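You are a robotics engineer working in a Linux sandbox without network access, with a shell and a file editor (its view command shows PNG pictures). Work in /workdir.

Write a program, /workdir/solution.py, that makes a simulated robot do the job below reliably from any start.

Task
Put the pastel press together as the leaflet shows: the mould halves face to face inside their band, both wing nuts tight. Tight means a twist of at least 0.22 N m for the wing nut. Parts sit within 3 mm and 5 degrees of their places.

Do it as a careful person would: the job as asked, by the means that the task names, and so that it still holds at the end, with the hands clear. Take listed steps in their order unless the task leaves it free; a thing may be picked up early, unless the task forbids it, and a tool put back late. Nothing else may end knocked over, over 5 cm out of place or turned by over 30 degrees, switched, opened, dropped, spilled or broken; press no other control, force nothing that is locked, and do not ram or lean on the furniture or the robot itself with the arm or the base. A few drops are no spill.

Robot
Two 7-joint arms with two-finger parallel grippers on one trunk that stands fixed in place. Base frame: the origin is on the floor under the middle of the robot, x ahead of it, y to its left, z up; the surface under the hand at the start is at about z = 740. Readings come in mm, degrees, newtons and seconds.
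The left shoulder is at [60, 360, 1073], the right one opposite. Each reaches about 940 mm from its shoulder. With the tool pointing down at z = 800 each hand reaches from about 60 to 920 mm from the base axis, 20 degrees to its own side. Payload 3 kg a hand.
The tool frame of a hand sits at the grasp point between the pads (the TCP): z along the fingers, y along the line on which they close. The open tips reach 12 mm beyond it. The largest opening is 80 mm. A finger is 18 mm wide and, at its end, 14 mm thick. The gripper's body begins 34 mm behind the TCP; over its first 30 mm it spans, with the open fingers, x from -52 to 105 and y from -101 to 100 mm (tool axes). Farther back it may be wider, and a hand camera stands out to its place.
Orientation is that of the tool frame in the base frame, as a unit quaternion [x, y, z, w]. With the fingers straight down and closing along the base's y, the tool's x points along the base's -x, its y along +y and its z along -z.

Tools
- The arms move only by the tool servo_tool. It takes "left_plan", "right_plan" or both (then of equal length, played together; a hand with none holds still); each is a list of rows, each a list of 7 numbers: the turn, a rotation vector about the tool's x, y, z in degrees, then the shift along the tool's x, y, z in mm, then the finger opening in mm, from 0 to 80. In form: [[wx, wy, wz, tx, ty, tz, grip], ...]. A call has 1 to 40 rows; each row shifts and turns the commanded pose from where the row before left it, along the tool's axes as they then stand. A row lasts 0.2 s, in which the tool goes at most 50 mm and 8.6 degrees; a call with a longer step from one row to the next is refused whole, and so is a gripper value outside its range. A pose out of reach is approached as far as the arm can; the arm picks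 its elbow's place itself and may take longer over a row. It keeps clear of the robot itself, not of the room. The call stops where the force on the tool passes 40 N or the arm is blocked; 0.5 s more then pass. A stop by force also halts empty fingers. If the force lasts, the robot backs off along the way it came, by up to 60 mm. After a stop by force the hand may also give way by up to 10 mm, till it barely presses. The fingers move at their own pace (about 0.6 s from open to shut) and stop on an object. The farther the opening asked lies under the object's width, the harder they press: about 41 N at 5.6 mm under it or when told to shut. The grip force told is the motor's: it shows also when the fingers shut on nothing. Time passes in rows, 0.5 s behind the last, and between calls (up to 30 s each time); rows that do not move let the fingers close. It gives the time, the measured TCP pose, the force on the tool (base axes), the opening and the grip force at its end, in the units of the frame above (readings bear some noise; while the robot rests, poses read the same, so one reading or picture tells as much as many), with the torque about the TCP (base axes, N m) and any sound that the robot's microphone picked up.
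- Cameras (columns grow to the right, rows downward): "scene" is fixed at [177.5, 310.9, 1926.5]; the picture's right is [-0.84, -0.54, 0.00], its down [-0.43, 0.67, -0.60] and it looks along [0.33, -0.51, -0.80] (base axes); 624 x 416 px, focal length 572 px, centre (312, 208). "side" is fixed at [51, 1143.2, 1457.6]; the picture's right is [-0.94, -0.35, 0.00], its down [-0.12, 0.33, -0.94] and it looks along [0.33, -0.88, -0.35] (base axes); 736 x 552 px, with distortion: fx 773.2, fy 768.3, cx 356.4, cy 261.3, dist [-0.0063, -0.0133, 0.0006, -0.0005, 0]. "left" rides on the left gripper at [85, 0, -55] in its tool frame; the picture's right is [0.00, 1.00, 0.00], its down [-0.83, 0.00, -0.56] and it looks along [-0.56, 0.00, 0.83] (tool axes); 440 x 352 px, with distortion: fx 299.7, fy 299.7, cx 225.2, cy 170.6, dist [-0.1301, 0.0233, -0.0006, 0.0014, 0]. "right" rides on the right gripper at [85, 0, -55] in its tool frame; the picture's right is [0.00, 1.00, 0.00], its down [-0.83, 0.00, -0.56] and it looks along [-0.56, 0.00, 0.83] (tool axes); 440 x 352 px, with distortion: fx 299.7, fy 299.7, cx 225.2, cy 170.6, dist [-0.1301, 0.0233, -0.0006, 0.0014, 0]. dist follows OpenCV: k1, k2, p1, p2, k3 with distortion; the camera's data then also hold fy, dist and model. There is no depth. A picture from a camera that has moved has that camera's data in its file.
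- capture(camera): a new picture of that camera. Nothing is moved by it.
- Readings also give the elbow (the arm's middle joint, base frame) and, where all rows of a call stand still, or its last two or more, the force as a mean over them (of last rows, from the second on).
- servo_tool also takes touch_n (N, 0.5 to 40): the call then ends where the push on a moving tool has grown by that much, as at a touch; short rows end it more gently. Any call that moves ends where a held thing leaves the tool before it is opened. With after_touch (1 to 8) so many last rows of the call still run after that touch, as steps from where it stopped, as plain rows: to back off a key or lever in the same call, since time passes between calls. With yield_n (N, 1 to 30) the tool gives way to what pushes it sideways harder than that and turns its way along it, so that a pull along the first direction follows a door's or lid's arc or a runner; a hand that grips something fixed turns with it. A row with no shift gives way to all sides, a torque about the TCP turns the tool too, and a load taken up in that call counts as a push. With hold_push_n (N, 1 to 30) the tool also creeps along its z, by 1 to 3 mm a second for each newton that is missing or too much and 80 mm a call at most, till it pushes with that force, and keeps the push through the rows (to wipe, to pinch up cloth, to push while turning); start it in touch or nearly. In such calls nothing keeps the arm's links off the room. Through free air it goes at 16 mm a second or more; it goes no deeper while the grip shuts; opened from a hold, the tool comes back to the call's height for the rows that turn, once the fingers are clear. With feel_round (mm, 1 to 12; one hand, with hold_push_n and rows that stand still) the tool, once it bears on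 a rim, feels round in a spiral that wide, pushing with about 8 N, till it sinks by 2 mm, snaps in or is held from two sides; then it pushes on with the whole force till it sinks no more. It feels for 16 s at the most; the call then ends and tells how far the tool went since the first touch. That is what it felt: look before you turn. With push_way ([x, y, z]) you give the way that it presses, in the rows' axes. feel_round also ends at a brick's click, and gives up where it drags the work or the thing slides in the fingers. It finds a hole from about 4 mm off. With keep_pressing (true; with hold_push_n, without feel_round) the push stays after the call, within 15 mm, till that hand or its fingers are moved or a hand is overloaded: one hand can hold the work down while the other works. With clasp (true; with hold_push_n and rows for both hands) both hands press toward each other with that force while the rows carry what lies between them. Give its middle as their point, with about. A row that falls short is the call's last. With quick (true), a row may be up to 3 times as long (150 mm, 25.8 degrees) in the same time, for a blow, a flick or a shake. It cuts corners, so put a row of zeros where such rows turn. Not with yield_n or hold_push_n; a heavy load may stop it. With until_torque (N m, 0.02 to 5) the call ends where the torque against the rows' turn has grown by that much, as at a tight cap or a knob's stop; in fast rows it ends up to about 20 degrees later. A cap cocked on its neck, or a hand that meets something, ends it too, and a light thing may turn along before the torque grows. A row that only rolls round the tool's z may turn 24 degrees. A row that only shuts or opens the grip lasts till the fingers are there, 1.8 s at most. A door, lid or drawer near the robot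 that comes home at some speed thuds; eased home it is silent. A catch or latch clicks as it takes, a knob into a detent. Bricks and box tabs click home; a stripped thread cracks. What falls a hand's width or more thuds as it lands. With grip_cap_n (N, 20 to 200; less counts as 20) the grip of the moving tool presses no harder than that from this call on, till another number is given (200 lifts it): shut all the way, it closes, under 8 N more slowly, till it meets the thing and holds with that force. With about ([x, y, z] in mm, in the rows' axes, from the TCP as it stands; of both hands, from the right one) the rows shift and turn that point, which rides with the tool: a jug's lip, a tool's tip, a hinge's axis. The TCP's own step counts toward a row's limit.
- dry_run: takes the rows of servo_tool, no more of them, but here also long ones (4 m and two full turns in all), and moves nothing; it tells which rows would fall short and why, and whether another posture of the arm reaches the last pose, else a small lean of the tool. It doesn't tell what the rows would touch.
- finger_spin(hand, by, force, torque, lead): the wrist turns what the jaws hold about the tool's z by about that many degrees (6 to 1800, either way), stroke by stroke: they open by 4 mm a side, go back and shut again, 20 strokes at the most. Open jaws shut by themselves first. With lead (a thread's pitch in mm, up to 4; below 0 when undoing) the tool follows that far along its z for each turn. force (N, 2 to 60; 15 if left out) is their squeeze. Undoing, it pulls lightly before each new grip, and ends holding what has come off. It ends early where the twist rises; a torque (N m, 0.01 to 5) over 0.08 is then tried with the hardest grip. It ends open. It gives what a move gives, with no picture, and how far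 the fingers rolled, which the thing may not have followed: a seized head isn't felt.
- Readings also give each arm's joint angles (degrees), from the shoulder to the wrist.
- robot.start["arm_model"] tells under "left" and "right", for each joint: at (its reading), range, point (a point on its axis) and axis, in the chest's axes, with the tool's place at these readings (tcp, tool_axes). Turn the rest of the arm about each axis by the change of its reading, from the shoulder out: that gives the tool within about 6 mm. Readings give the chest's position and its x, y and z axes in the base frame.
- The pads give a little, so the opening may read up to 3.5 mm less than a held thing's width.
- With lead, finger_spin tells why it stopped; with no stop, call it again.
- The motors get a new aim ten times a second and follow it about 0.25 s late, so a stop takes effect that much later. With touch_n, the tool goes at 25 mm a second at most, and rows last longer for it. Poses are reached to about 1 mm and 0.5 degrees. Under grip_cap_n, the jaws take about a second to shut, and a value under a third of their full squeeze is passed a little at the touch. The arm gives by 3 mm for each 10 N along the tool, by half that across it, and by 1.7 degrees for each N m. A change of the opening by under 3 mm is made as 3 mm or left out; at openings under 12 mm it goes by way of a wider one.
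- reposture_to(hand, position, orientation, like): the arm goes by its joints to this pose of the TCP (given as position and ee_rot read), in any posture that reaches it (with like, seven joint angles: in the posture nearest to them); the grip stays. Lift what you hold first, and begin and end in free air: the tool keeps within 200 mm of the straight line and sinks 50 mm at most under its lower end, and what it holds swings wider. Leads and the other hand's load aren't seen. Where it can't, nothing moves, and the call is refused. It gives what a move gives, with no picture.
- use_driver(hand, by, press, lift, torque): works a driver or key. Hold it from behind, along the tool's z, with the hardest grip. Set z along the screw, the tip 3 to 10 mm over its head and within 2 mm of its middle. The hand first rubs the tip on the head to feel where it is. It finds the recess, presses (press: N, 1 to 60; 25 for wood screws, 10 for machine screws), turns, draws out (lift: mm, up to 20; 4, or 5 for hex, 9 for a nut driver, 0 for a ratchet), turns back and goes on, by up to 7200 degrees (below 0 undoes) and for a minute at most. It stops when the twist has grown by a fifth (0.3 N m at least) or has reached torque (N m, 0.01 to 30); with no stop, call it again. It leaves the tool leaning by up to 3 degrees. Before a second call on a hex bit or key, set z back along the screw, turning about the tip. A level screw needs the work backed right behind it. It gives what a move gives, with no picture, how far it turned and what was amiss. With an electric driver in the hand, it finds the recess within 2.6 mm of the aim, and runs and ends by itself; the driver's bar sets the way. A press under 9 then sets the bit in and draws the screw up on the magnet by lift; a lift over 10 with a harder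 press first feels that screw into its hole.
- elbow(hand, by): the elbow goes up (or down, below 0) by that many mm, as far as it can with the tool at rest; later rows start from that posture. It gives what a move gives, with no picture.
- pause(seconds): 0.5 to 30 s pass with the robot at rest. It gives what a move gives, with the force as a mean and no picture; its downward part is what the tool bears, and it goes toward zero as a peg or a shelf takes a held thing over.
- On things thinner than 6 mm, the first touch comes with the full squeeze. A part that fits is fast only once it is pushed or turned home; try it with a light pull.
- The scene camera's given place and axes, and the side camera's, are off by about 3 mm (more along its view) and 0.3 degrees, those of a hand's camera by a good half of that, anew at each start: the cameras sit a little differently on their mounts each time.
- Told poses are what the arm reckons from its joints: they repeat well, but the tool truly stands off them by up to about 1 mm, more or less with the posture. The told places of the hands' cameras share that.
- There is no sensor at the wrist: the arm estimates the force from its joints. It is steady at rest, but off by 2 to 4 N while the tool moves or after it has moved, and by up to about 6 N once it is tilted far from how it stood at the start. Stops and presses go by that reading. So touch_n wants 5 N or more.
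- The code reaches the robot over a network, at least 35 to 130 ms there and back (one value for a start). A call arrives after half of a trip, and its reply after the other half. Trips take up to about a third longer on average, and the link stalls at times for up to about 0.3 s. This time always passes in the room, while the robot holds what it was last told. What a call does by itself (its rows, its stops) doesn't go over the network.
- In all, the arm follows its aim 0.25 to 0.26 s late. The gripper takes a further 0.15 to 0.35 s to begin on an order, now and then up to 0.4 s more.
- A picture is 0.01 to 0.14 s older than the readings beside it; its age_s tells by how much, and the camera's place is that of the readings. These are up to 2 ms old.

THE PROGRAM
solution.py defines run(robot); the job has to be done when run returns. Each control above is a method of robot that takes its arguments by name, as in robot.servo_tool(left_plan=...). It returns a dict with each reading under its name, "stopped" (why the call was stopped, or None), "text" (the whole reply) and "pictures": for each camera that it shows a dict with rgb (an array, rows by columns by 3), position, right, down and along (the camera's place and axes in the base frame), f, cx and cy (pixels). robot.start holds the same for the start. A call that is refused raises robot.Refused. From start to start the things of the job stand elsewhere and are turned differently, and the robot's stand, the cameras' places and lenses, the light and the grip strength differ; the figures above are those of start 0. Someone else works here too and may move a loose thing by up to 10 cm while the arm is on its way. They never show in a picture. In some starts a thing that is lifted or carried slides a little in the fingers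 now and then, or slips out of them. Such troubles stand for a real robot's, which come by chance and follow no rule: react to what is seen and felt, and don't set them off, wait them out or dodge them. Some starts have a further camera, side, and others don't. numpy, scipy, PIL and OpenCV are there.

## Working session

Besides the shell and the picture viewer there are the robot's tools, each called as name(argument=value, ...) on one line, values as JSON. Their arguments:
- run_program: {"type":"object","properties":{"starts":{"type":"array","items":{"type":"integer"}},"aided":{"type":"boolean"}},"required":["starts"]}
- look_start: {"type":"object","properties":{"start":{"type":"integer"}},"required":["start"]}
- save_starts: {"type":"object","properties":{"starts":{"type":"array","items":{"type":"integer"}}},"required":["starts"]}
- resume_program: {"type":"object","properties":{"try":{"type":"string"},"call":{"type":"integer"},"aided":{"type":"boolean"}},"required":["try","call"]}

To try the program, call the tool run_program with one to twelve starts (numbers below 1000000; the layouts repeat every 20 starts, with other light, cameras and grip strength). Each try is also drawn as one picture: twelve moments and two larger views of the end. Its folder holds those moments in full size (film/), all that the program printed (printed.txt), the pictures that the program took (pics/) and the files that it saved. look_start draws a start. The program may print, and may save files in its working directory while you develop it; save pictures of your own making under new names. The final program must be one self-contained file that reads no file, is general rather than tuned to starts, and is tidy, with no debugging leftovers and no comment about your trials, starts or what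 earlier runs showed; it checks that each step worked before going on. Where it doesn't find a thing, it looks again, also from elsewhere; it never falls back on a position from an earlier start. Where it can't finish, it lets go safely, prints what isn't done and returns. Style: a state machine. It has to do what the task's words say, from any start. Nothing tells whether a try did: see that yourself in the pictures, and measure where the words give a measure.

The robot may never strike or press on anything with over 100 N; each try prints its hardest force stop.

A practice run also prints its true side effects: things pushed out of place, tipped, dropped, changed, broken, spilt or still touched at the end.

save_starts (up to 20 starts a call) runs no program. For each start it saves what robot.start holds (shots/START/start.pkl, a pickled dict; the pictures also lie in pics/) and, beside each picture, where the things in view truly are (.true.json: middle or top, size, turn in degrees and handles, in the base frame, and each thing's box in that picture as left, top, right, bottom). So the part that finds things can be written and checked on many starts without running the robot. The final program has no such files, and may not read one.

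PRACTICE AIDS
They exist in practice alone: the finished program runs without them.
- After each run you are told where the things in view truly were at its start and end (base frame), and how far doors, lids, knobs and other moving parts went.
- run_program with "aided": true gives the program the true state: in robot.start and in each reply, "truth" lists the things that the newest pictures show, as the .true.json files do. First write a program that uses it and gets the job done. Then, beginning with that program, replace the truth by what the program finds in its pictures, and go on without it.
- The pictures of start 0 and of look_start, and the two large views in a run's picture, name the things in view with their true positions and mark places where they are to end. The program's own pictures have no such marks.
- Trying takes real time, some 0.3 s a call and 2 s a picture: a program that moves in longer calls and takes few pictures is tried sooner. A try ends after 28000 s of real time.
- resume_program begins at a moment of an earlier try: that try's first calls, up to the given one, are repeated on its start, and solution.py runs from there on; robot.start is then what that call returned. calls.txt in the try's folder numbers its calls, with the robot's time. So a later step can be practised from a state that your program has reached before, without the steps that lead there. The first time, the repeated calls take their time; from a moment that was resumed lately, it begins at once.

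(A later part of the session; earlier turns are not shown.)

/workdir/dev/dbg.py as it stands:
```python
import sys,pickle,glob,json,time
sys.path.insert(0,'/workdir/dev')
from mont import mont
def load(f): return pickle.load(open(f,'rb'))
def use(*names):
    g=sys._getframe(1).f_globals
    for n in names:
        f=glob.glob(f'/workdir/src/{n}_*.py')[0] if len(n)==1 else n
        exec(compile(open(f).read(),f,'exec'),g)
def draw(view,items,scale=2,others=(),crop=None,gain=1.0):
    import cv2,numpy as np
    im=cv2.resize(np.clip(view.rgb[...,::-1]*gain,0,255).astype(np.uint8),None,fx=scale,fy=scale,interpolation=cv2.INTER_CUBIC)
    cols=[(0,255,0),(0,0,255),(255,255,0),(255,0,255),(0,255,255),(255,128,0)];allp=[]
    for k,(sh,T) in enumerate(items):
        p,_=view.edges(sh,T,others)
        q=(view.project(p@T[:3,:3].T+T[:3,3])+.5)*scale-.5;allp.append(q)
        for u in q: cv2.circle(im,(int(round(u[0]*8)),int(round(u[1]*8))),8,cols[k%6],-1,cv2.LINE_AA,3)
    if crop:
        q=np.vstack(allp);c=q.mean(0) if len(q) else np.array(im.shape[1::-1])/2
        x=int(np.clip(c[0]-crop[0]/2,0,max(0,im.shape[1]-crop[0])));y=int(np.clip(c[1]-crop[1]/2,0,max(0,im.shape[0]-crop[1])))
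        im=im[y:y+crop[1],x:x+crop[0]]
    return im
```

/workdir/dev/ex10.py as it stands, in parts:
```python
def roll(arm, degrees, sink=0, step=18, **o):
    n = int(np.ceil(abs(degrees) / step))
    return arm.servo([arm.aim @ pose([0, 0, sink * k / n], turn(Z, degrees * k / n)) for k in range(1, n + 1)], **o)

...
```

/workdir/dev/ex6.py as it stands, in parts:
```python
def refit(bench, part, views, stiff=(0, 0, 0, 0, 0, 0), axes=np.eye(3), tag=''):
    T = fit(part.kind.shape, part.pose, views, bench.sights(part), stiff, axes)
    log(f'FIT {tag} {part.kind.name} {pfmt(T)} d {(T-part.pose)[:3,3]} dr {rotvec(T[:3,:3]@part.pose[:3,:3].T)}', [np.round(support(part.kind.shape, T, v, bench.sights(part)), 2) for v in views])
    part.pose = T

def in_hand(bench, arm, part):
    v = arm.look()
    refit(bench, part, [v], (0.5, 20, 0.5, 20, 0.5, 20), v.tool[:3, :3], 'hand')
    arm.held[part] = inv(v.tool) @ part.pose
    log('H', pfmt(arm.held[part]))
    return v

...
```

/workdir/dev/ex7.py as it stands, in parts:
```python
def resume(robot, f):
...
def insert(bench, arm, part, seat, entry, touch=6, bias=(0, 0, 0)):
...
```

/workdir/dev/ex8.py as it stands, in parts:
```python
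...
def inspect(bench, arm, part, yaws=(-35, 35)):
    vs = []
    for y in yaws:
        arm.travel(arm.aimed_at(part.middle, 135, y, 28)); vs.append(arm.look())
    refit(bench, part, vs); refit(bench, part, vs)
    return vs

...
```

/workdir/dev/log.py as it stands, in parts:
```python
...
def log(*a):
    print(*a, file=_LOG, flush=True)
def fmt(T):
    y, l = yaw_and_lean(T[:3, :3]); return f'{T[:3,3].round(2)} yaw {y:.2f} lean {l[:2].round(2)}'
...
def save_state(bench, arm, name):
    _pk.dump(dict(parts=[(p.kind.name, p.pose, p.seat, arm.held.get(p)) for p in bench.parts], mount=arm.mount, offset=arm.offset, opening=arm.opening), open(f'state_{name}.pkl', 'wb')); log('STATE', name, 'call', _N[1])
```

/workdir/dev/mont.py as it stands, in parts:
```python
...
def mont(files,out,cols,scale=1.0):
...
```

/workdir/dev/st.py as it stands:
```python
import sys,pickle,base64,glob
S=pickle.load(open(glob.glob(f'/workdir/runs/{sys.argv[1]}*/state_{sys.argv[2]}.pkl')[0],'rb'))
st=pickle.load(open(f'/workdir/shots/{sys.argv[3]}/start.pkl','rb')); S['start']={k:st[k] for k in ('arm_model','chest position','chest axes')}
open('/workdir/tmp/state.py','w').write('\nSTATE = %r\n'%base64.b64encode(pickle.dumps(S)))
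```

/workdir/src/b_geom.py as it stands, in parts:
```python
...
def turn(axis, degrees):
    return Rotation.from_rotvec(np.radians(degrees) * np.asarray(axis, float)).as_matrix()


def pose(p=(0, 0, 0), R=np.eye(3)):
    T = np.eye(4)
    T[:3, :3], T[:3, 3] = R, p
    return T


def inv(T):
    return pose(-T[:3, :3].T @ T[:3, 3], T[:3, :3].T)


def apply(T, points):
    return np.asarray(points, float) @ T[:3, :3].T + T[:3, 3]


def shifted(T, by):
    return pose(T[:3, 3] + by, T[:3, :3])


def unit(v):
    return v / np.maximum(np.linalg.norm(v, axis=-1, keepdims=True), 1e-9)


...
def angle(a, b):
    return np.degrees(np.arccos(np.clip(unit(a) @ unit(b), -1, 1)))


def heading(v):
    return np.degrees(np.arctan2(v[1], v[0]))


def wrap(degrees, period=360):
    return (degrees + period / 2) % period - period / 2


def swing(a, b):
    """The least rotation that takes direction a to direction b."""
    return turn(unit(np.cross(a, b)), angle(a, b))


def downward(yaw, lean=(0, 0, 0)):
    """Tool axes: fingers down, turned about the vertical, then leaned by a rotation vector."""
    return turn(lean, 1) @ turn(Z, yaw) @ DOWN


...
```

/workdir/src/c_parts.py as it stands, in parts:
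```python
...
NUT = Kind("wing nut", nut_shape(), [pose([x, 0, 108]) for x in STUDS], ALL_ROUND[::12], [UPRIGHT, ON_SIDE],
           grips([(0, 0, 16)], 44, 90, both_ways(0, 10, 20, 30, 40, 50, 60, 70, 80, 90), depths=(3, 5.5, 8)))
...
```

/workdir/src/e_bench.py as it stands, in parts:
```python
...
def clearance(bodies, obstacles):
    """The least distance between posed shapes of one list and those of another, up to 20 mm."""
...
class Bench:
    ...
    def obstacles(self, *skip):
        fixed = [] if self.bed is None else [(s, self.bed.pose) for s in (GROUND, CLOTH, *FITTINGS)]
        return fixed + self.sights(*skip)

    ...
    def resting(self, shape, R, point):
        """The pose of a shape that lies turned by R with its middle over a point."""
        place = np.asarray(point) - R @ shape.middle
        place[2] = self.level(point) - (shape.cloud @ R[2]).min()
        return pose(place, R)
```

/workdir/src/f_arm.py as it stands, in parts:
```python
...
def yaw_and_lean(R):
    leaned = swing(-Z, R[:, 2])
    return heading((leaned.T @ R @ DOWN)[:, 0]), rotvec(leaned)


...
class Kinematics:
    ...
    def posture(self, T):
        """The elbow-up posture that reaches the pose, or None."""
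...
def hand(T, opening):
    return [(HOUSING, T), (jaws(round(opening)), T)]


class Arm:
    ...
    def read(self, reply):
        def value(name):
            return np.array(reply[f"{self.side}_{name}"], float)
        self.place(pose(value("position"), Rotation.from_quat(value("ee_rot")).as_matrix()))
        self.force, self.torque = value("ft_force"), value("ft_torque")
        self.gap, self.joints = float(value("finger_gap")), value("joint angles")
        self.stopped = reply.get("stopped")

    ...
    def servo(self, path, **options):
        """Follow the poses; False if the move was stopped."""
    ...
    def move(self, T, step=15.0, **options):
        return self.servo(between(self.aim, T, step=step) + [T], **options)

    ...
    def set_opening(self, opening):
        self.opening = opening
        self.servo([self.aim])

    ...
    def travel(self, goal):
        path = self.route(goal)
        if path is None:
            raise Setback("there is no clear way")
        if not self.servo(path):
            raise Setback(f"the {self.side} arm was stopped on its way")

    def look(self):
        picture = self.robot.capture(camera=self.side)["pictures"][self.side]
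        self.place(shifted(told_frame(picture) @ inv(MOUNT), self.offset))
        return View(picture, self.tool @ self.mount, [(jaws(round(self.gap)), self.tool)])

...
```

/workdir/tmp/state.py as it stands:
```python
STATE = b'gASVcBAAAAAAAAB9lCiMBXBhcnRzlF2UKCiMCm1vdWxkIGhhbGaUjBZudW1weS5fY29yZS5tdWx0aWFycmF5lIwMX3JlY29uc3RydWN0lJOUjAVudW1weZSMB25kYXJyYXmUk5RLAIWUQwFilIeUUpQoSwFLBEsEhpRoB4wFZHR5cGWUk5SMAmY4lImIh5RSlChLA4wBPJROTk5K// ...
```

View /workdir/tmp/m.png

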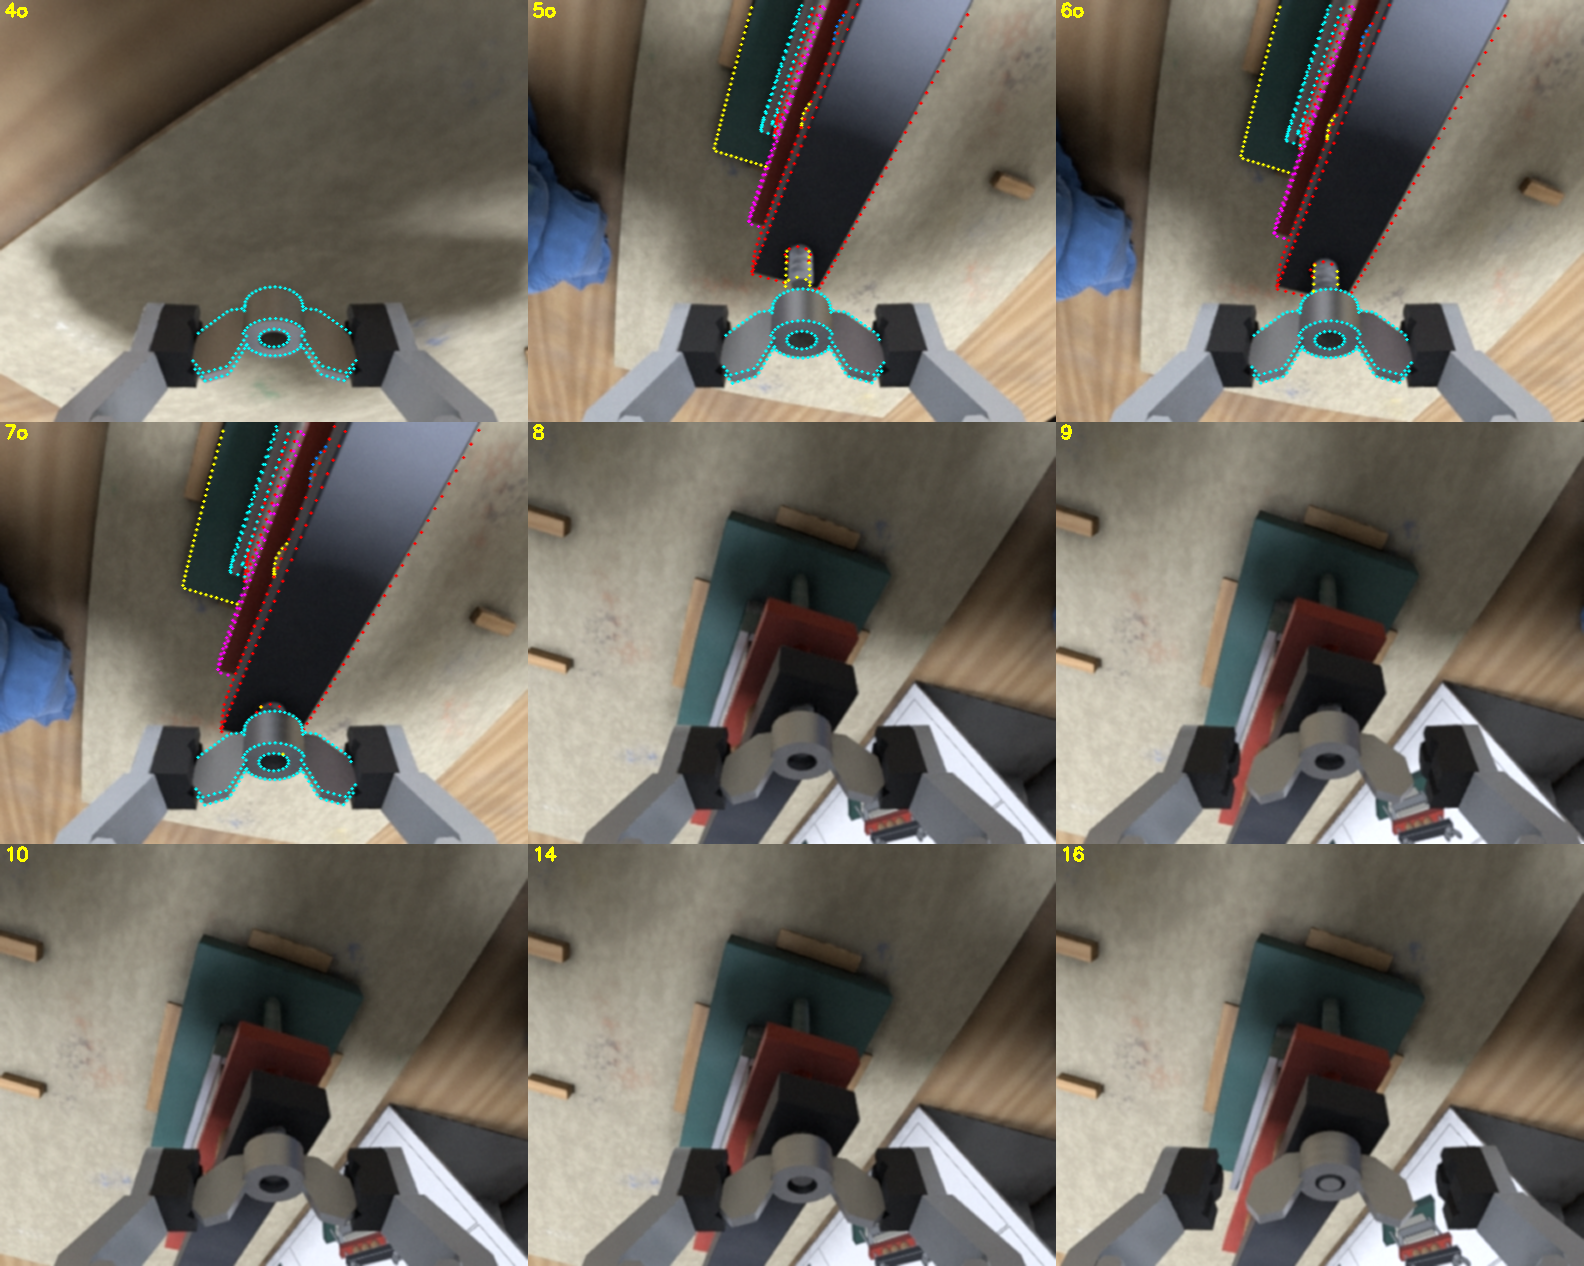

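```bash
cd /workdir; cat > dev/ex11.py <<'EOF'


def run(robot):
    robot, bench, arm = resume(robot, STATE)
    def nut(): arm.look(); log([t for t in robot.last['truth'] if 'nut' in t['name']])
    arm.held = {}
    for k in range(2):
        r = robot.finger_spin(hand='right', by=1800, lead=1.25, torque=0.35)
        arm.read(r); arm.aim = arm.tool; arm.opening = arm.gap; log(fmt(arm.tool), arm.extra, {k: v for k, v in r.items() if not k.startswith(('left', 'right', 'chest', 'text', 'truth', 'pic'))})
        nut()
    part = [p for p in bench.parts if p.kind is NUT][0]
    t = [t for t in robot.last['truth'] if 'nut' in t['name']][0]
    y0 = yaw_and_lean(arm.tool[:3, :3])[0]
    y = 30 + wrap(t['yaw'] + 90 - 30, 180)
    arm.set_opening(56)
    roll(arm, y0 - y)
    arm.set_opening(0); arm.servo([arm.aim] * 3)
    for k in range(6):
        roll(arm, 1.0); arm.servo([arm.aim] * 3)
    nut()
    arm.set_opening(56); arm.servo([arm.aim] * 3); nut()
EOF
python3 dev/st.py 014 started 0; dev/mk.sh dev/log.py dev/ex6.py dev/ex7.py dev/ex8.py dev/ex10.py dev/ex11.py tmp/state.py
```

```text
(no output)
```

resume_program(try="014_start0", call=283, aided=true)

```text
start 0: the program ran to its end; ended at 594 s after 25 calls; force stops 0; side effects: none; picture: runs/015_start0/film.png
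truly, at the start (base frame, mm): mould half middle [743.0, -75.0, 781.0], turned 90.0 degrees; mould half middle [715.0, 11.0, 781.0], turned -16.0 degrees; steel mould band middle [564.0, -45.0, 760.0], turned 175.0 degrees; red plunger guide middle [588.0, -300.0, 764.0], turned -90.0 degrees; beech plunger middle [643.0, -353.0, 776.0], turned -161.0 degrees; beech plunger middle [617.0, -661.0, 776.0], turned 65.0 degrees; beech plunger middle [615.0, -560.0, 776.0], turned 37.0 degrees; black press bar middle [683.0, -555.0, 758.0], turned -90.0 degrees; wing nut middle [575.0, -453.0, 760.0], turned -179.0 degrees; wing nut middle [737.0, -664.0, 760.0], turned 19.0 degrees; press board middle [673.0, -300.0, 752.0], turned -90.0 degrees; press bed middle [733.0, -300.0, 812.0], turned -90.0 degrees
truly, at the end (base frame, mm): mould half middle [721.0, -300.0, 789.0], turned 90.0 degrees; steel mould band middle [732.0, -300.0, 794.0], turned -90.0 degrees; red plunger guide middle [732.0, -299.0, 824.0], turned -90.0 degrees; black press bar middle [732.0, -300.0, 852.0], turned -90.0 degrees; wing nut middle [732.0, -230.0, 870.0], turned 0.0 degrees; press bed middle [732.0, -300.0, 812.0], turned -90.0 degrees; press board middle [673.0, -300.0, 752.0], turned -90.0 degrees; blue painting t-shirt middle [953.0, -122.0, 784.0], its own corners (two of the hem, then the upper outer ends) [[1047.0, -114.0, 744.0], [943.0, -140.0, 742.0], [1034.0, 7.0, 752.0], [1022.0, -182.0, 741.0]], the middle of its top edge [843.0, -90.0, 745.0], 12% lying open; press leaflet middle [941.0, -500.0, 873.0], turned -90.0 degrees
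```

```bash
cd /workdir; cat runs/015*/log.txt | grep -v "look v" | sed 's/\[ */[/g; s/  */ /g' | cut -c1-700; cat runs/015*/printed.txt
```

```text
[731.7 -229.1 875.9] yaw -111.10 lean [-0.41 -0.42] ['fingers rolled: 1120.0', 'strokes: 7'] {'stopped': None, 'clock': 527.5, 'fingers rolled': 1120.0, 'strokes': 7}
[{'name': 'wing nut', 'centre': [732.0, -230.0, 872.0], 'size': [44.0, 18.0, 23.0], 'yaw': -23.0, 'tilt': 0, 'foot_top_z': [860.0, 883.0]}]
[732.1 -229.3 873. ] yaw -29.29 lean [-0.31 -0.27] ['fingers rolled: 311.0', 'strokes: 3', 'stopped: the grip shut on nothing'] {'stopped': 'the grip shut on nothing', 'clock': 573.2, 'fingers rolled': 311.0, 'strokes': 3}
[{'name': 'wing nut', 'centre': [732.0, -230.0, 870.0], 'size': [44.0, 18.0, 23.0], 'yaw': 6.0, 'tilt': 0, 'foot_top_z': [859.0, 882.0]}]
 [6] r n1 -> [732. -229.3 873. ] yaw -29.55 lean [-0.31 -0.27] err [-0.1 0. 0. ] [0. -0. -0.25] F [1.5 1.8 0. ] Tq [-0.04 0.3 -0.09] gap 56.2 
 [7] r n7 -> [732. -229. 873.1] yaw 96.16 lean [-0.3 -0.5] err [-0.1 0.3 0.1] [0.01 -0.23 0.2 ] F [3. 0.8 -2.5] Tq [0.1 0.46 -0.12] gap 56.2 
 [8] r n1 -> [732. -229.3 873.3] yaw 95.84 lean [-0.23 -0.26] err [-0.1 0. 0.3] [0.08 0.02 -0.13] F [2.6 1.5 1.6] Tq [0.08 0.5 -0.04] gap 42.9 
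 [9] r n3 -> [732. -229.3 873.3] yaw 95.84 lean [-0.23 -0.26] err [-0.1 0. 0.3] [0.08 0.02 -0.13] F [3.2 1.6 1.6] Tq [0.08 0.55 -0.05] gap 42.9 
 [10] r n1 -> [732. -229.3 873.3] yaw 95.51 lean [-0.32 -0.18] err [-0.1 0. 0.3] [-0.01 0.1 0.55] F [2.3 2.5 1.2] Tq [-0.05 0.45 0.21] gap 42.6 
 [11] r n3 -> [732.1 -229.3 873.4] yaw 95.27 lean [-0.32 -0.18] err [0. 0. 0.4] [-0.01 0.1 0.3 ] F [1.9 2.5 1.6] Tq [-0.08 0.45 0.11] gap 42.6 
 [12] r n1 -> [732.1 -229.3 873.4] yaw 94.21 lean [-0.32 -0.17] err [0. 0. 0.4] [-0.01 0.1 0.24] F [3.5 2.2 1.5] Tq [-0.02 0.41 0.15] gap 42.6 
 [13] r n3 -> [732.1 -229.3 873.4] yaw 93.89 lean [-0.24 -0.09] err [0. 0. 0.4] [0.07 0.18 -0.08] F [1.9 1.8 3.1] Tq [-0.08 0.45 0.11] gap 42.6 
 [14] r n1 -> [732.1 -229.3 873.4] yaw 93.49 lean [-0.32 -0.01] err [0. 0. 0.4] [-0.02 0.27 0.52] F [1.2 1.3 2.4] Tq [-0.02 0.46 0.19] gap 42.6 
 [15] r n3 -> [732.1 -229.3 873.4] yaw 93.24 lean [-0.32 -0.01] err [0. 0. 0.4] [-0.02 0.27 0.27] F [2.1 1.8 1.9] Tq [-0.06 0.46 0.06] gap 42.6 
 [16] r n1 -> [732.1 -229.3 873.4] yaw 92.43 lean [-0.32 -0.01] err [0. 0. 0.4] [-0.02 0.27 0.46] F [2.6 2.2 0.6] Tq [-0.07 0.47 0.19] gap 42.6 
 [17] r n3 -> [732.1 -229.3 873.4] yaw 92.11 lean [-0.32 -0.01] err [0. 0. 0.4] [-0.02 0.27 0.14] F [2.2 2.4 0.5] Tq [0.09 0.35 0.08] gap 42.6 
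 [18] r n1 -> [732.1 -229.3 873.4] yaw 91.13 lean [-0.16 -0. ] err [0. 0. 0.4] [0.15 0.27 0.17] F [3. 1. 0.9] Tq [0.12 0.42 0.24] gap 42.6 
 [19] r n3 -> [732.1 -229.3 873.4] yaw 90.97 lean [-0.16 -0. ] err [0. 0. 0.4] [0.15 0.27 0. ] F [3.1 1. 1.2] Tq [0.13 0.53 0.06] gap 42.6 
 [20] r n1 -> [732.1 -229.3 873.4] yaw 90.65 lean [-0.16 -0. ] err [0. 0. 0.4] [0.14 0.28 0.68] F [3.1 1.3 0.7] Tq [0.09 0.46 0.25] gap 42.4 
 [21] r n3 -> [732.1 -229.3 873.4] yaw 90.32 lean [-0.16 -0. ] err [0. 0. 0.4] [0.15 0.28 0.36] F [2.7 1.3 1. ] Tq [0.05 0.49 0.1 ] gap 42.4 
[{'name': 'wing nut', 'centre': [732.0, -230.0, 870.0], 'size': [44.0, 18.0, 23.0], 'yaw': 0.0, 'tilt': 0, 'foot_top_z': [859.0, 882.0]}]
 [23] r n1 -> [731.9 -229.3 872.5] yaw 89.60 lean [-0.08 -0.4 ] err [-0.2 0. -0.5] [0.23 -0.13 -0.37] F [2.5 0.9 -2.4] Tq [0.11 0.49 -0.16] gap 55.4 
 [24] r n3 -> [731.9 -229.4 872.6] yaw 89.60 lean [-0.08 -0.4 ] err [-0.2 -0.1 -0.4] [0.23 -0.13 -0.37] F [2.6 0.8 -2.5] Tq [0.11 0.5 -0.15] gap 55.4 
[{'name': 'wing nut', 'centre': [732.0, -230.0, 870.0], 'size': [44.0, 18.0, 23.0], 'yaw': 0.0, 'tilt': 0, 'foot_top_z': [859.0, 882.0]}]
```

```bash
cd /workdir; cat > dev/ex11.py <<'EOF'


def run(robot):
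    robot, bench, arm = resume(robot, STATE)
    arm.held = {}; total = 0
    for k in range(12):
        if k < 6:
            roll(arm, 180, 0.625, until_torque=0.3); total += 180
        else:
            for j in range(12):
                roll(arm, 15, 0.052, 7.5); total += 15; t0 = arm.torque[2]
                r = robot.pause(seconds=0.5); arm.read(r)
                log('TQ', total, t0, arm.torque[2], arm.force, arm.tool[2, 3].round(1), arm.extra)
                if arm.torque[2] > 0.9: break
            if arm.torque[2] > 0.9: break
        arm.set_opening(54); log('TQ open', arm.torque[2])
        roll(arm, -180, 0, 22.5)
        arm.set_opening(0)
    arm.set_opening(54); log('TQ open', arm.torque[2])
    arm.look(); log([t for t in robot.last['truth'] if 'nut' in t['name']])
EOF
dev/mk.sh dev/log.py dev/ex6.py dev/ex7.py dev/ex8.py dev/ex10.py dev/ex11.py tmp/state.py
```

```text
(no output)
```

resume_program(try="014_start0", call=283, aided=true)

```text
start 0: the program ran to its end; ended at 627 s after 126 calls; force stops 0; side effects: pr bar is still touched; picture: runs/016_start0/film.png
truly, at the start (base frame, mm): mould half middle [743.0, -75.0, 781.0], turned 90.0 degrees; mould half middle [715.0, 11.0, 781.0], turned -16.0 degrees; steel mould band middle [564.0, -45.0, 760.0], turned 175.0 degrees; red plunger guide middle [588.0, -300.0, 764.0], turned -90.0 degrees; beech plunger middle [643.0, -353.0, 776.0], turned -161.0 degrees; beech plunger middle [617.0, -661.0, 776.0], turned 65.0 degrees; beech plunger middle [615.0, -560.0, 776.0], turned 37.0 degrees; black press bar middle [683.0, -555.0, 758.0], turned -90.0 degrees; wing nut middle [575.0, -453.0, 760.0], turned -179.0 degrees; wing nut middle [737.0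, -664.0, 760.0], turned 19.0 degrees; press board middle [673.0, -300.0, 752.0], turned -90.0 degrees; press bed middle [733.0, -300.0, 812.0], turned -90.0 degrees
truly, at the end (base frame, mm): mould half middle [722.0, -300.0, 789.0], turned 89.0 degrees; mould half middle [744.0, -301.0, 789.0], turned -91.0 degrees; steel mould band middle [733.0, -301.0, 794.0], turned -91.0 degrees; red plunger guide middle [733.0, -300.0, 824.0], turned -91.0 degrees; beech plunger middle [734.0, -270.0, 819.0], turned -86.0 degrees; beech plunger middle [733.0, -301.0, 819.0], turned -85.0 degrees; beech plunger middle [732.0, -331.0, 819.0], turned -91.0 degrees; black press bar middle [732.0, -301.0, 853.0], turned -91.0 degrees; wing nut middle [735.0, -231.0, 870.0], turned -155.0 degrees; press bed middle [733.0, -301.0, 812.0], turned -91.0 degrees; press board middle [673.0, -300.0, 752.0], turned -90.0 degrees; blue painting t-shirt middle [953.0, -122.0, 784.0], its own corners (two of the hem, then the upper outer ends) [[1047.0, -114.0, 744.0], [943.0, -140.0, 742.0], [1034.0, 7.0, 752.0], [1022.0, -182.0, 741.0]], the middle of its top edge [843.0, -90.0, 745.0], 12% lying open; press leaflet middle [941.0, -500.0, 873.0], turned -90.0 degrees
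```

```bash
cd /workdir; grep -E "TQ|wing|until" runs/016*/log.txt | sed 's/\[ */[/g; s/  */ /g' | cut -c1-240; cat runs/016*/printed.txt
```

```text
 [2] r n10 {'until_torque': 0.3} -> [732. -228.9 879. ] yaw -70.30 lean [-0.41 0.01] err [-0.1 0.8 0.42] [-0.15 0.38 -0.51] F [1.8 4.4 3.2] Tq [-0.04 0.58 -0.09] gap 42.4 
TQ open -0.1
 [6] r n10 {'until_torque': 0.3} -> [731.9 -229. 877.7] yaw -70.46 lean [-0.41 0.01] err [-0.21 0.71 -0.25] [-0.15 0.38 -0.67] F [0.9 5.4 1.6] Tq [-0.12 0.48 -0.14] gap 42.4 
TQ open -0.17
 [10] r n10 {'until_torque': 0.3} -> [732. -228.6 876.7] yaw -70.46 lean [-0.07 -0.09] err [-0.11 1.11 -0.63] [0.2 0.28 -0.67] F [2.4 4.9 0.8] Tq [0.08 0.4 -0.19] gap 42.6 
TQ open -0.18
 [14] r n10 {'until_torque': 0.3} -> [731.7 -228.4 875.1] yaw -70.37 lean [-0.09 0.07] err [-0.42 1.31 -1.6 ] [0.17 0.44 -0.57] F [2. 4.5 -0.7] Tq [0.22 0.37 -0.07] gap 44.2 
TQ open -0.08
 [18] r n10 {'until_torque': 0.3} -> [731.9 -228.1 874.1] yaw -70.30 lean [0. 0.] err [-0.22 1.61 -1.98] [0.26 0.37 -0.51] F [0.5 5.8 -2. ] Tq [0.03 0.21 -0.01] gap 43.9 
TQ open 0.03
 [22] r n10 {'until_torque': 0.3} -> [731.7 -227.8 873. ] yaw -70.30 lean [0. 0.] err [-0.42 1.92 -2.45] [0.26 0.37 -0.51] F [2. 5.4 -1.9] Tq [0.03 0.58 -0.15] gap 43.7 
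TQ open -0.06
TQ 1095 -0.19 -0.17 [1.8 2.4 -1.1] 872.4 
TQ 1110 -0.15 -0.13 [2.1 0.4 -2.1] 872.3 
TQ 1125 -0.2 -0.23 [1.5 2.6 -5.3] 872.3 
TQ 1140 -0.05 -0.06 [-1.2 3.7 -2.6] 872.2 
TQ 1155 -0.2 -0.19 [0.9 3.9 -5.3] 872.2 
TQ 1170 -0.11 -0.1 [-0.8 4.6 -4.9] 872.1 
TQ 1185 -0.07 -0.06 [-0.9 2.4 -5.1] 872.1 
TQ 1200 -0.05 -0.04 [1.2 2.7 -4. ] 872.0 
TQ 1215 -0.16 -0.16 [2.6 4.9 -7. ] 871.9 
TQ 1230 -0.15 -0.11 [2.7 4.4 -4.1] 871.8 
TQ 1245 -0.15 -0.16 [0.8 6.5 -3.9] 871.9 
TQ 1260 -0.07 -0.04 [3.8 5.2 -5. ] 871.8 
TQ open -0.07
TQ 1275 -0.18 -0.2 [2.1 0.4 1.5] 873.8 
TQ 1290 -0.04 -0.08 [0.8 1.2 1.1] 873.9 
TQ 1305 -0.18 -0.19 [3. 2. 0.8] 873.9 
TQ 1320 -0.18 -0.19 [-0.8 2. 1.7] 873.9 
TQ 1335 -0.21 -0.21 [-2.4 2. 1.1] 874.0 
TQ 1350 -0.07 -0.07 [-0.6 3.6 0.8] 874.0 
TQ 1365 -0.1 -0.11 [-0.9 3.6 0.8] 874.0 
TQ 1380 -0.09 -0.11 [-0.4 5.5 0.6] 873.9 
TQ 1395 -0.2 -0.17 [-2.2 5.8 1.5] 873.9 
TQ 1410 -0.05 -0.08 [1.7 5. 0.9] 873.9 
TQ 1425 -0.26 -0.26 [2.2 5.1 0.6] 873.8 
TQ 1440 0.15 0.09 [3.8 5.4 1.4] 873.8 
TQ open -0.1
TQ 1455 0.35 0.16 [6.1 1.9 -1. ] 872.4 
TQ 1470 0.75 0.39 [0.8 2. -1. ] 872.4 
TQ 1485 0.87 0.47 [2.3 3.9 -0.3] 872.2 
TQ 1500 0.71 0.52 [-0.5 3.6 -4.2] 871.9 
TQ 1515 -0.26 -0.27 [-3.5 3.6 -2. ] 873.3 
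TQ 1530 -0.59 -0.58 [-9.3 3.7 1.6] 874.6 
TQ 1545 -0.88 -0.88 [-10.6 7.3 6.4] 875.7 
TQ 1560 -0.37 -0.38 [-10.1 10.5 6.7] 876.5 
TQ 1575 0.23 0.2 [-8.5 11. 5.7] 876.7 
TQ 1590 0.48 0.4 [-7.5 11.5 5.7] 876.5 
TQ 1605 0.58 0.48 [-7.1 15.7 5.5] 876.0 
TQ 1620 0.5 0.41 [-9.4 19.3 2.1] 876.0 
TQ open -0.13
TQ 1635 -0.17 -0.16 [8.5 3.4 -0.6] 871.6 
TQ 1650 -0.12 -0.08 [7.5 3.2 -1.8] 871.6 
TQ 1665 -0.15 -0.15 [6.7 3.2 -1.2] 871.5 
TQ 1680 -0.14 -0.14 [8.4 2.7 -1. ] 871.4 
TQ 1695 -0.1 -0.1 [7.1 5.4 -1.4] 871.4 
TQ 1710 -0.05 -0.05 [8.2 2.6 -1.4] 871.4 
TQ 1725 -0.09 -0.04 [9. 2.2 1.2] 871.4 
TQ 1740 0.48 0.48 [6.6 -0.3 1.6] 871.1 
TQ 1755 2.09 2.07 [9.6 -0.3 0. ] 871.4 
TQ open -0.1
[{'name': 'wing nut', 'centre': [735.0, -231.0, 870.0], 'size': [44.0, 18.0, 23.0], 'yaw': -155.0, 'tilt': 0, 'foot_top_z': [858.0, 881.0]}]
```

```bash
cd /workdir; cat dev/ex5.py dev/mont.py; python3 - <<'EOF'
import sys; sys.path.insert(0,'dev')
from dbg import *
import cv2,numpy as np
use('a','b','c','d')
ims=[]
for n in ['s0','s1','s2','s3','s4','s5','s6','s7','b0']:
    d=load(f'runs/008_start111/{n}.pkl'); im=d['pic']['rgb'][...,::-1].copy(); cv2.putText(im,n,(4,16),0,.6,(0,255,255),2); ims.append(im)
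    print(n,np.round(d['pic']['position']),np.round(d['pic']['along'],2),d['gap'])
mont(ims,'tmp/m.png',3)
EOF
```

```text
def run(robot):
    L=Arm(robot,'left');A=Arm(robot,'right')
    th=robot.capture(camera='scene')['truth']+robot.start['truth']
    b=np.array([t['centre'] for t in th if t['name']=='press board'][0])+[60,0,0]
    bx,by=b[:2]
    A.go(pose([480,-480,1030],downward(0)))
    n=0
    for e in ([bx-190,by+330,1060],[bx-190,by+190,1060],[bx-135,by+370,1060]):
        for pitch in (-20,-15,-10,-5,0,5,10):
            T=L.camera_pose(e,0,pitch)
            if L.kin.posture(T) is not None: break
        L.go(T);L.shot(f's{n}');n+=1
    L.go(pose([420,300,1030],downward(0)))
    for e in ([bx-190,by+20,1060],[bx-190,by-170,1060],[bx-190,by-360,1060],[bx-110,by-400,1060],[bx-100,by-130,1060]):
        for pitch in (-20,-15,-10,-5,0,5,10):
            T=A.camera_pose(e,0,pitch)
            if A.kin.posture(T) is not None: break
        A.go(T);A.shot(f's{n}');n+=1
    for k,(e,yaw) in enumerate([([bx-110,by,1010],0),([bx,by-130,1000],90),([bx,by+130,1000],-90)]):
        T=A.camera_pose(e,yaw,0)
        A.go(T);A.shot(f'b{k}')
import sys,cv2,numpy as np
def mont(files,out,cols,scale=1.0):
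    ims=[cv2.imread(f) if isinstance(f,str) else f for f in files]
    ims=[cv2.resize(i,None,fx=scale,fy=scale,interpolation=cv2.INTER_CUBIC if scale>1 else cv2.INTER_AREA) for i in ims]
    h=max(i.shape[0] for i in ims);w=max(i.shape[1] for i in ims)
    rows=(len(ims)+cols-1)//cols
    o=np.zeros((rows*h,cols*w,3),np.uint8)
    for k,i in enumerate(ims):
        o[k//cols*h:k//cols*h+i.shape[0],k%cols*w:k%cols*w+i.shape[1]]=i
    cv2.imwrite(out,o)
if __name__=='__main__':
    mont(sys.argv[4:],sys.argv[1],int(sys.argv[2]),float(sys.argv[3]))
s0 [ 543.  130. 1060.] [ 0.24 -0.   -0.97] 80.0
s1 [ 543.  -10. 1060.] [ 0.24 -0.   -0.97] 80.0
s2 [ 598.  170. 1060.] [ 0.24 -0.   -0.97] 80.0
s3 [ 543. -180. 1060.] [ 0.25 -0.   -0.97] 80.0
s4 [ 544. -370. 1060.] [ 0.25 -0.   -0.97] 80.0
s5 [ 543. -561. 1060.] [ 0.25  0.   -0.97] 80.0
s6 [ 623. -600. 1060.] [ 0.25 -0.   -0.97] 80.0
s7 [ 633. -330. 1060.] [ 0.25 -0.   -0.97] 80.0
b0 [ 623. -201. 1010.] [ 0.56  0.   -0.83] 80.0
```

View /workdir/tmp/m.png

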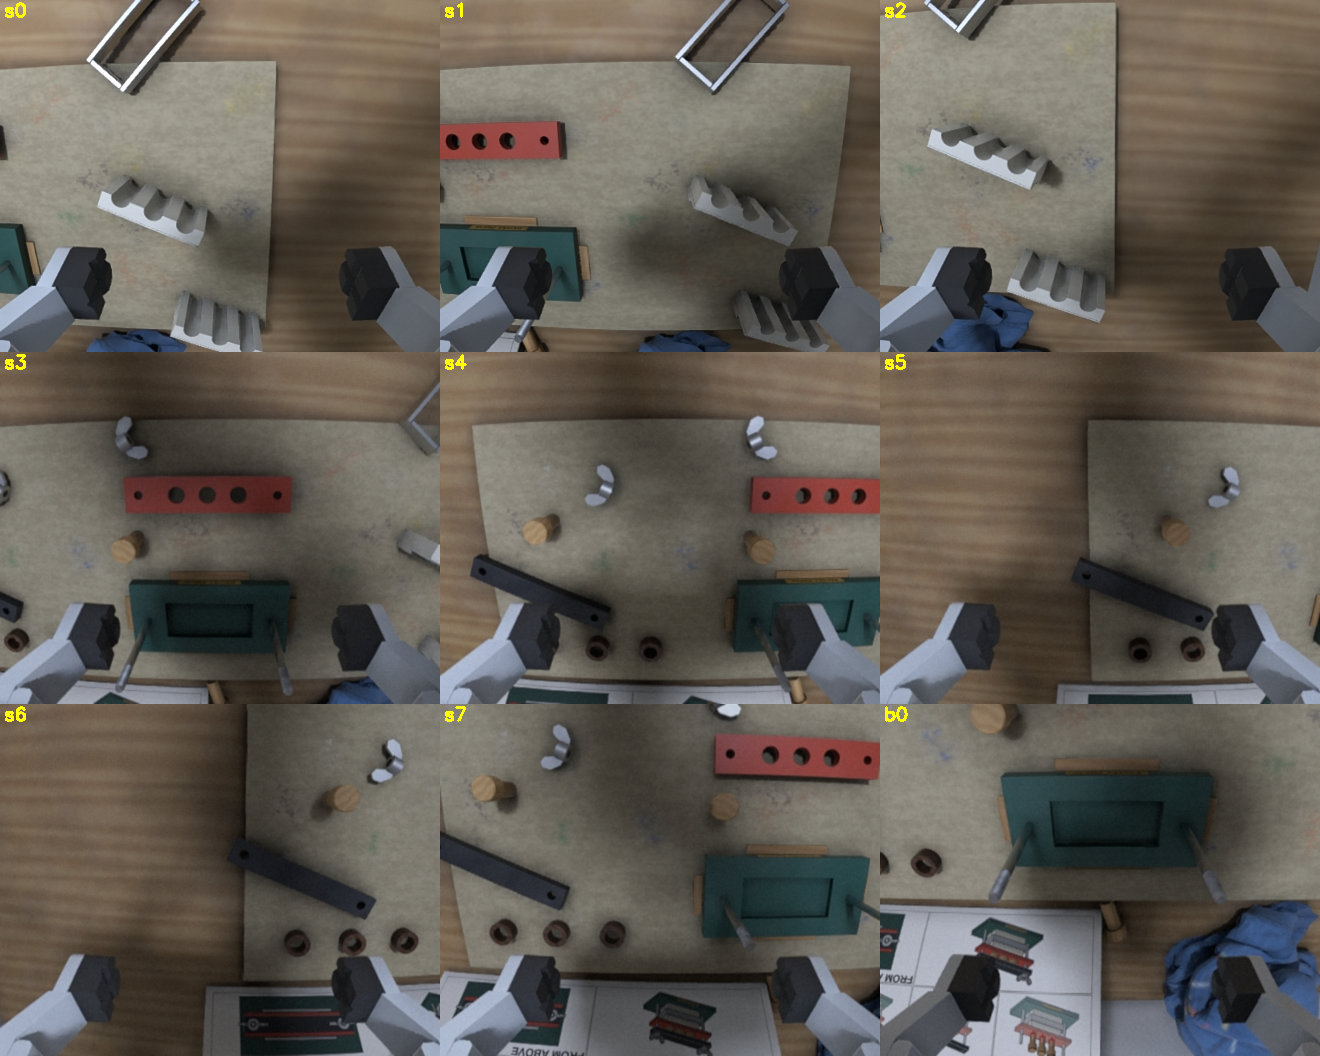

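```bash
cd /workdir; cat > dev/ex12.py <<'EOF'


def fork_at(bench, x, yaw): return pose(apply(bench.bed.pose, [x, 0, 108 + 16]), downward(yaw))
def yaw_of(arm): return yaw_and_lean(arm.tool[:3, :3])[0]
def sweep(arm, bench, x, y0, y1, step=22.5, **o):
    n = int(np.ceil(abs(y1 - y0) / step))
    return arm.servo([fork_at(bench, x, y0)] + [fork_at(bench, x, y0 + (y1 - y0) * k / n) for k in range(1, n + 1)], **o)

def run_down(robot, bench, arm, x, w, tight):
    y = 30 + wrap(w - 28 - 30, 180)
    arm.opening = 56
    arm.move(fork_at(bench, x, yaw_of(arm))); sweep(arm, bench, x, yaw_of(arm), y)
    for k in range(20):
        arm.opening = 28
        if not sweep(arm, bench, x, y, -95, until_torque=0.28): break
        arm.opening = 56; y = 107
        sweep(arm, bench, x, -95, y)
    arm.look(); log([t for t in robot.last['truth'] if 'nut' in t['name']])
    y = yaw_of(arm)
    for k in range(30):
        if y < -100:
            arm.opening = 56; sweep(arm, bench, x, y, y + 202); arm.opening = 28; sweep(arm, bench, x, y + 202, y + 180); y += 180
        sweep(arm, bench, x, y, y - 5); y -= 5; t0 = arm.torque[2]
        arm.servo([arm.aim] * 3); log('TQ', round(y, 1), round(yaw_of(arm), 1), t0, arm.torque[2], arm.gap)
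        if arm.torque[2] > tight: break
    arm.look(); log([t for t in robot.last['truth'] if 'nut' in t['name']])
    sweep(arm, bench, x, y, y + 10); arm.set_opening(56); log('TQ open', arm.torque[2])
    arm.look(); log([t for t in robot.last['truth'] if 'nut' in t['name']])
    arm.move(shifted(arm.aim, 50 * Z))

def tilted(part, t, h):
    a = unit(part.pose[:3, 2] * [1, 1, 0]); side = np.cross(Z, a)
    z = -np.sin(np.radians(t)) * a - np.cos(np.radians(t)) * Z
    x = np.cross(side, z)
    if x[2] < 0 or (t == 0 and abs(wrap(heading(-x) - 30)) > 90): x, side = -x, -side
    p = apply(part.pose, [0, 0, 15]); p[2] = 751 + h + 12 * np.cos(np.radians(t)) + 9 * np.sin(np.radians(t))
    return pose(p, np.stack([x, side, z], 1))

def rollof(part): log('ROLL', np.degrees(np.arcsin(part.pose[2, 0])).round(1))

def level_pick(bench, arm, part, t):
    arm.opening = 26
    arm.travel(tilted(part, t, 40)); v = arm.look(); refit(bench, part, [v], (0, 0, 5, 0, 0, 0)); rollof(part)
    r = np.degrees(np.arcsin(part.pose[2, 0]))
    foot = part.middle * [1, 1, 0] + Z * 751
    L = pose(foot, turn(part.pose[:3, 2], -r * np.sign(part.pose[2, 1]))) @ pose(-foot) @ part.pose
    part.pose = shifted(L, Z * (759.8 - L[2, 3])); rollof(part)
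    arm.move(tilted(part, t, 20)); arm.move(tilted(part, t, 11.2), 2, touch_n=8)
    arm.move(tilted(part, t, 16)); arm.set_opening(56)
    for k in range(3):
        v = arm.look(); refit(bench, part, [v], (0, 0, 5, 0, 0, 0)); rollof(part); arm.robot.pause(seconds=1.5)
    arm.move(tilted(part, t, 1.5), 3, touch_n=8)
    arm.set_opening(0); arm.held[part] = inv(arm.tool) @ part.pose
    arm.move(shifted(arm.aim, 30 * Z), 10)
    v = arm.look(); refit(bench, part, [v]); arm.held[part] = inv(v.tool) @ part.pose

def put(bench, arm, part, R, spot):
    goal = bench.resting(part.kind.shape, R, spot) @ inv(arm.held[part])
    log('Q', fmt(goal), arm.kin.posture(goal), clearance(hand(goal, 56), bench.obstacles(part)))
    arm.travel(shifted(goal, 12 * Z)); in_hand(bench, arm, part)
    arm.move(shifted(goal, 0 * Z), 2, touch_n=8); arm.look()
    arm.set_opening(56); arm.held = {}; arm.look()
    arm.move(arm.aim @ pose([0, 0, -45]))

def run(robot):
    robot, bench, arm = resume(robot, STATE)
    arm.held = {}
    n1, part = [p for p in bench.parts if p.kind is NUT]
    arm.set_opening(56)
    run_down(robot, bench, arm, -70, yaw_of(arm) + 90, 0.1)
    n1.pose = bench.bed.pose @ NUT.seats[0]
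    save_state(bench, arm, 'one')
    vs = inspect(bench, arm, part); refit(bench, part, vs)
    level_pick(bench, arm, part, 0)
    put(bench, arm, part, turn(Z, 90 - heading(part.pose[:3, 2])) @ part.pose[:3, :3], np.array([600, -480, 0.]))
    save_state(bench, arm, 'moved')
    vs = inspect(bench, arm, part); refit(bench, part, vs); rollof(part)
    level_pick(bench, arm, part, 40)
    up = part.pose[:3, 2]
    put(bench, arm, part, turn(unit(np.cross(up, Z)), angle(up, Z) - 20) @ part.pose[:3, :3], part.middle)
    part.pose = bench.resting(part.kind.shape, swing(part.pose[:3, 2], Z) @ part.pose[:3, :3], part.middle)
    v = arm.look(); refit(bench, part, [v], (0, 0, 5, 20, 20, 0))
    save_state(bench, arm, 'up')
EOF
dev/mk.sh dev/log.py dev/ex6.py dev/ex7.py dev/ex8.py dev/ex10.py dev/ex12.py tmp/state.py
```

```text
(no output)
```

resume_program(try="014_start0", call=283, aided=true)

```text
start 0: the program ran to its end; ended at 610 s after 90 calls; force stops 0; side effects: none; picture: runs/017_start0/film.png
truly, at the start (base frame, mm): mould half middle [743.0, -75.0, 781.0], turned 90.0 degrees; mould half middle [715.0, 11.0, 781.0], turned -16.0 degrees; steel mould band middle [564.0, -45.0, 760.0], turned 175.0 degrees; red plunger guide middle [588.0, -300.0, 764.0], turned -90.0 degrees; beech plunger middle [643.0, -353.0, 776.0], turned -161.0 degrees; beech plunger middle [617.0, -661.0, 776.0], turned 65.0 degrees; beech plunger middle [615.0, -560.0, 776.0], turned 37.0 degrees; black press bar middle [683.0, -555.0, 758.0], turned -90.0 degrees; wing nut middle [575.0, -453.0, 760.0], turned -179.0 degrees; wing nut middle [737.0, -664.0, 760.0], turned 19.0 degrees; press board middle [673.0, -300.0, 752.0], turned -90.0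 degrees; press bed middle [733.0, -300.0, 812.0], turned -90.0 degrees
truly, at the end (base frame, mm): mould half middle [721.0, -300.0, 789.0], turned 90.0 degrees; mould half middle [744.0, -300.0, 789.0], turned -90.0 degrees; steel mould band middle [732.0, -300.0, 794.0], turned -90.0 degrees; red plunger guide middle [732.0, -299.0, 824.0], turned -90.0 degrees; beech plunger middle [733.0, -268.0, 819.0], turned -85.0 degrees; black press bar middle [733.0, -300.0, 852.0], turned -90.0 degrees; wing nut middle [732.0, -230.0, 870.0], turned -25.0 degrees; wing nut middle [588.0, -480.0, 760.0], turned -167.0 degrees; press board middle [673.0, -300.0, 752.0], turned -90.0 degrees; press bed middle [732.0, -300.0, 812.0], turned -90.0 degrees; press leaflet middle [941.0, -500.0, 873.0], turned -90.0 degrees; packing board middle [653.0, -578.0, 484.0], turned 0.0 degrees; field box cover middle [398.0, -510.0, 502.0], turned 0.0 degrees
```

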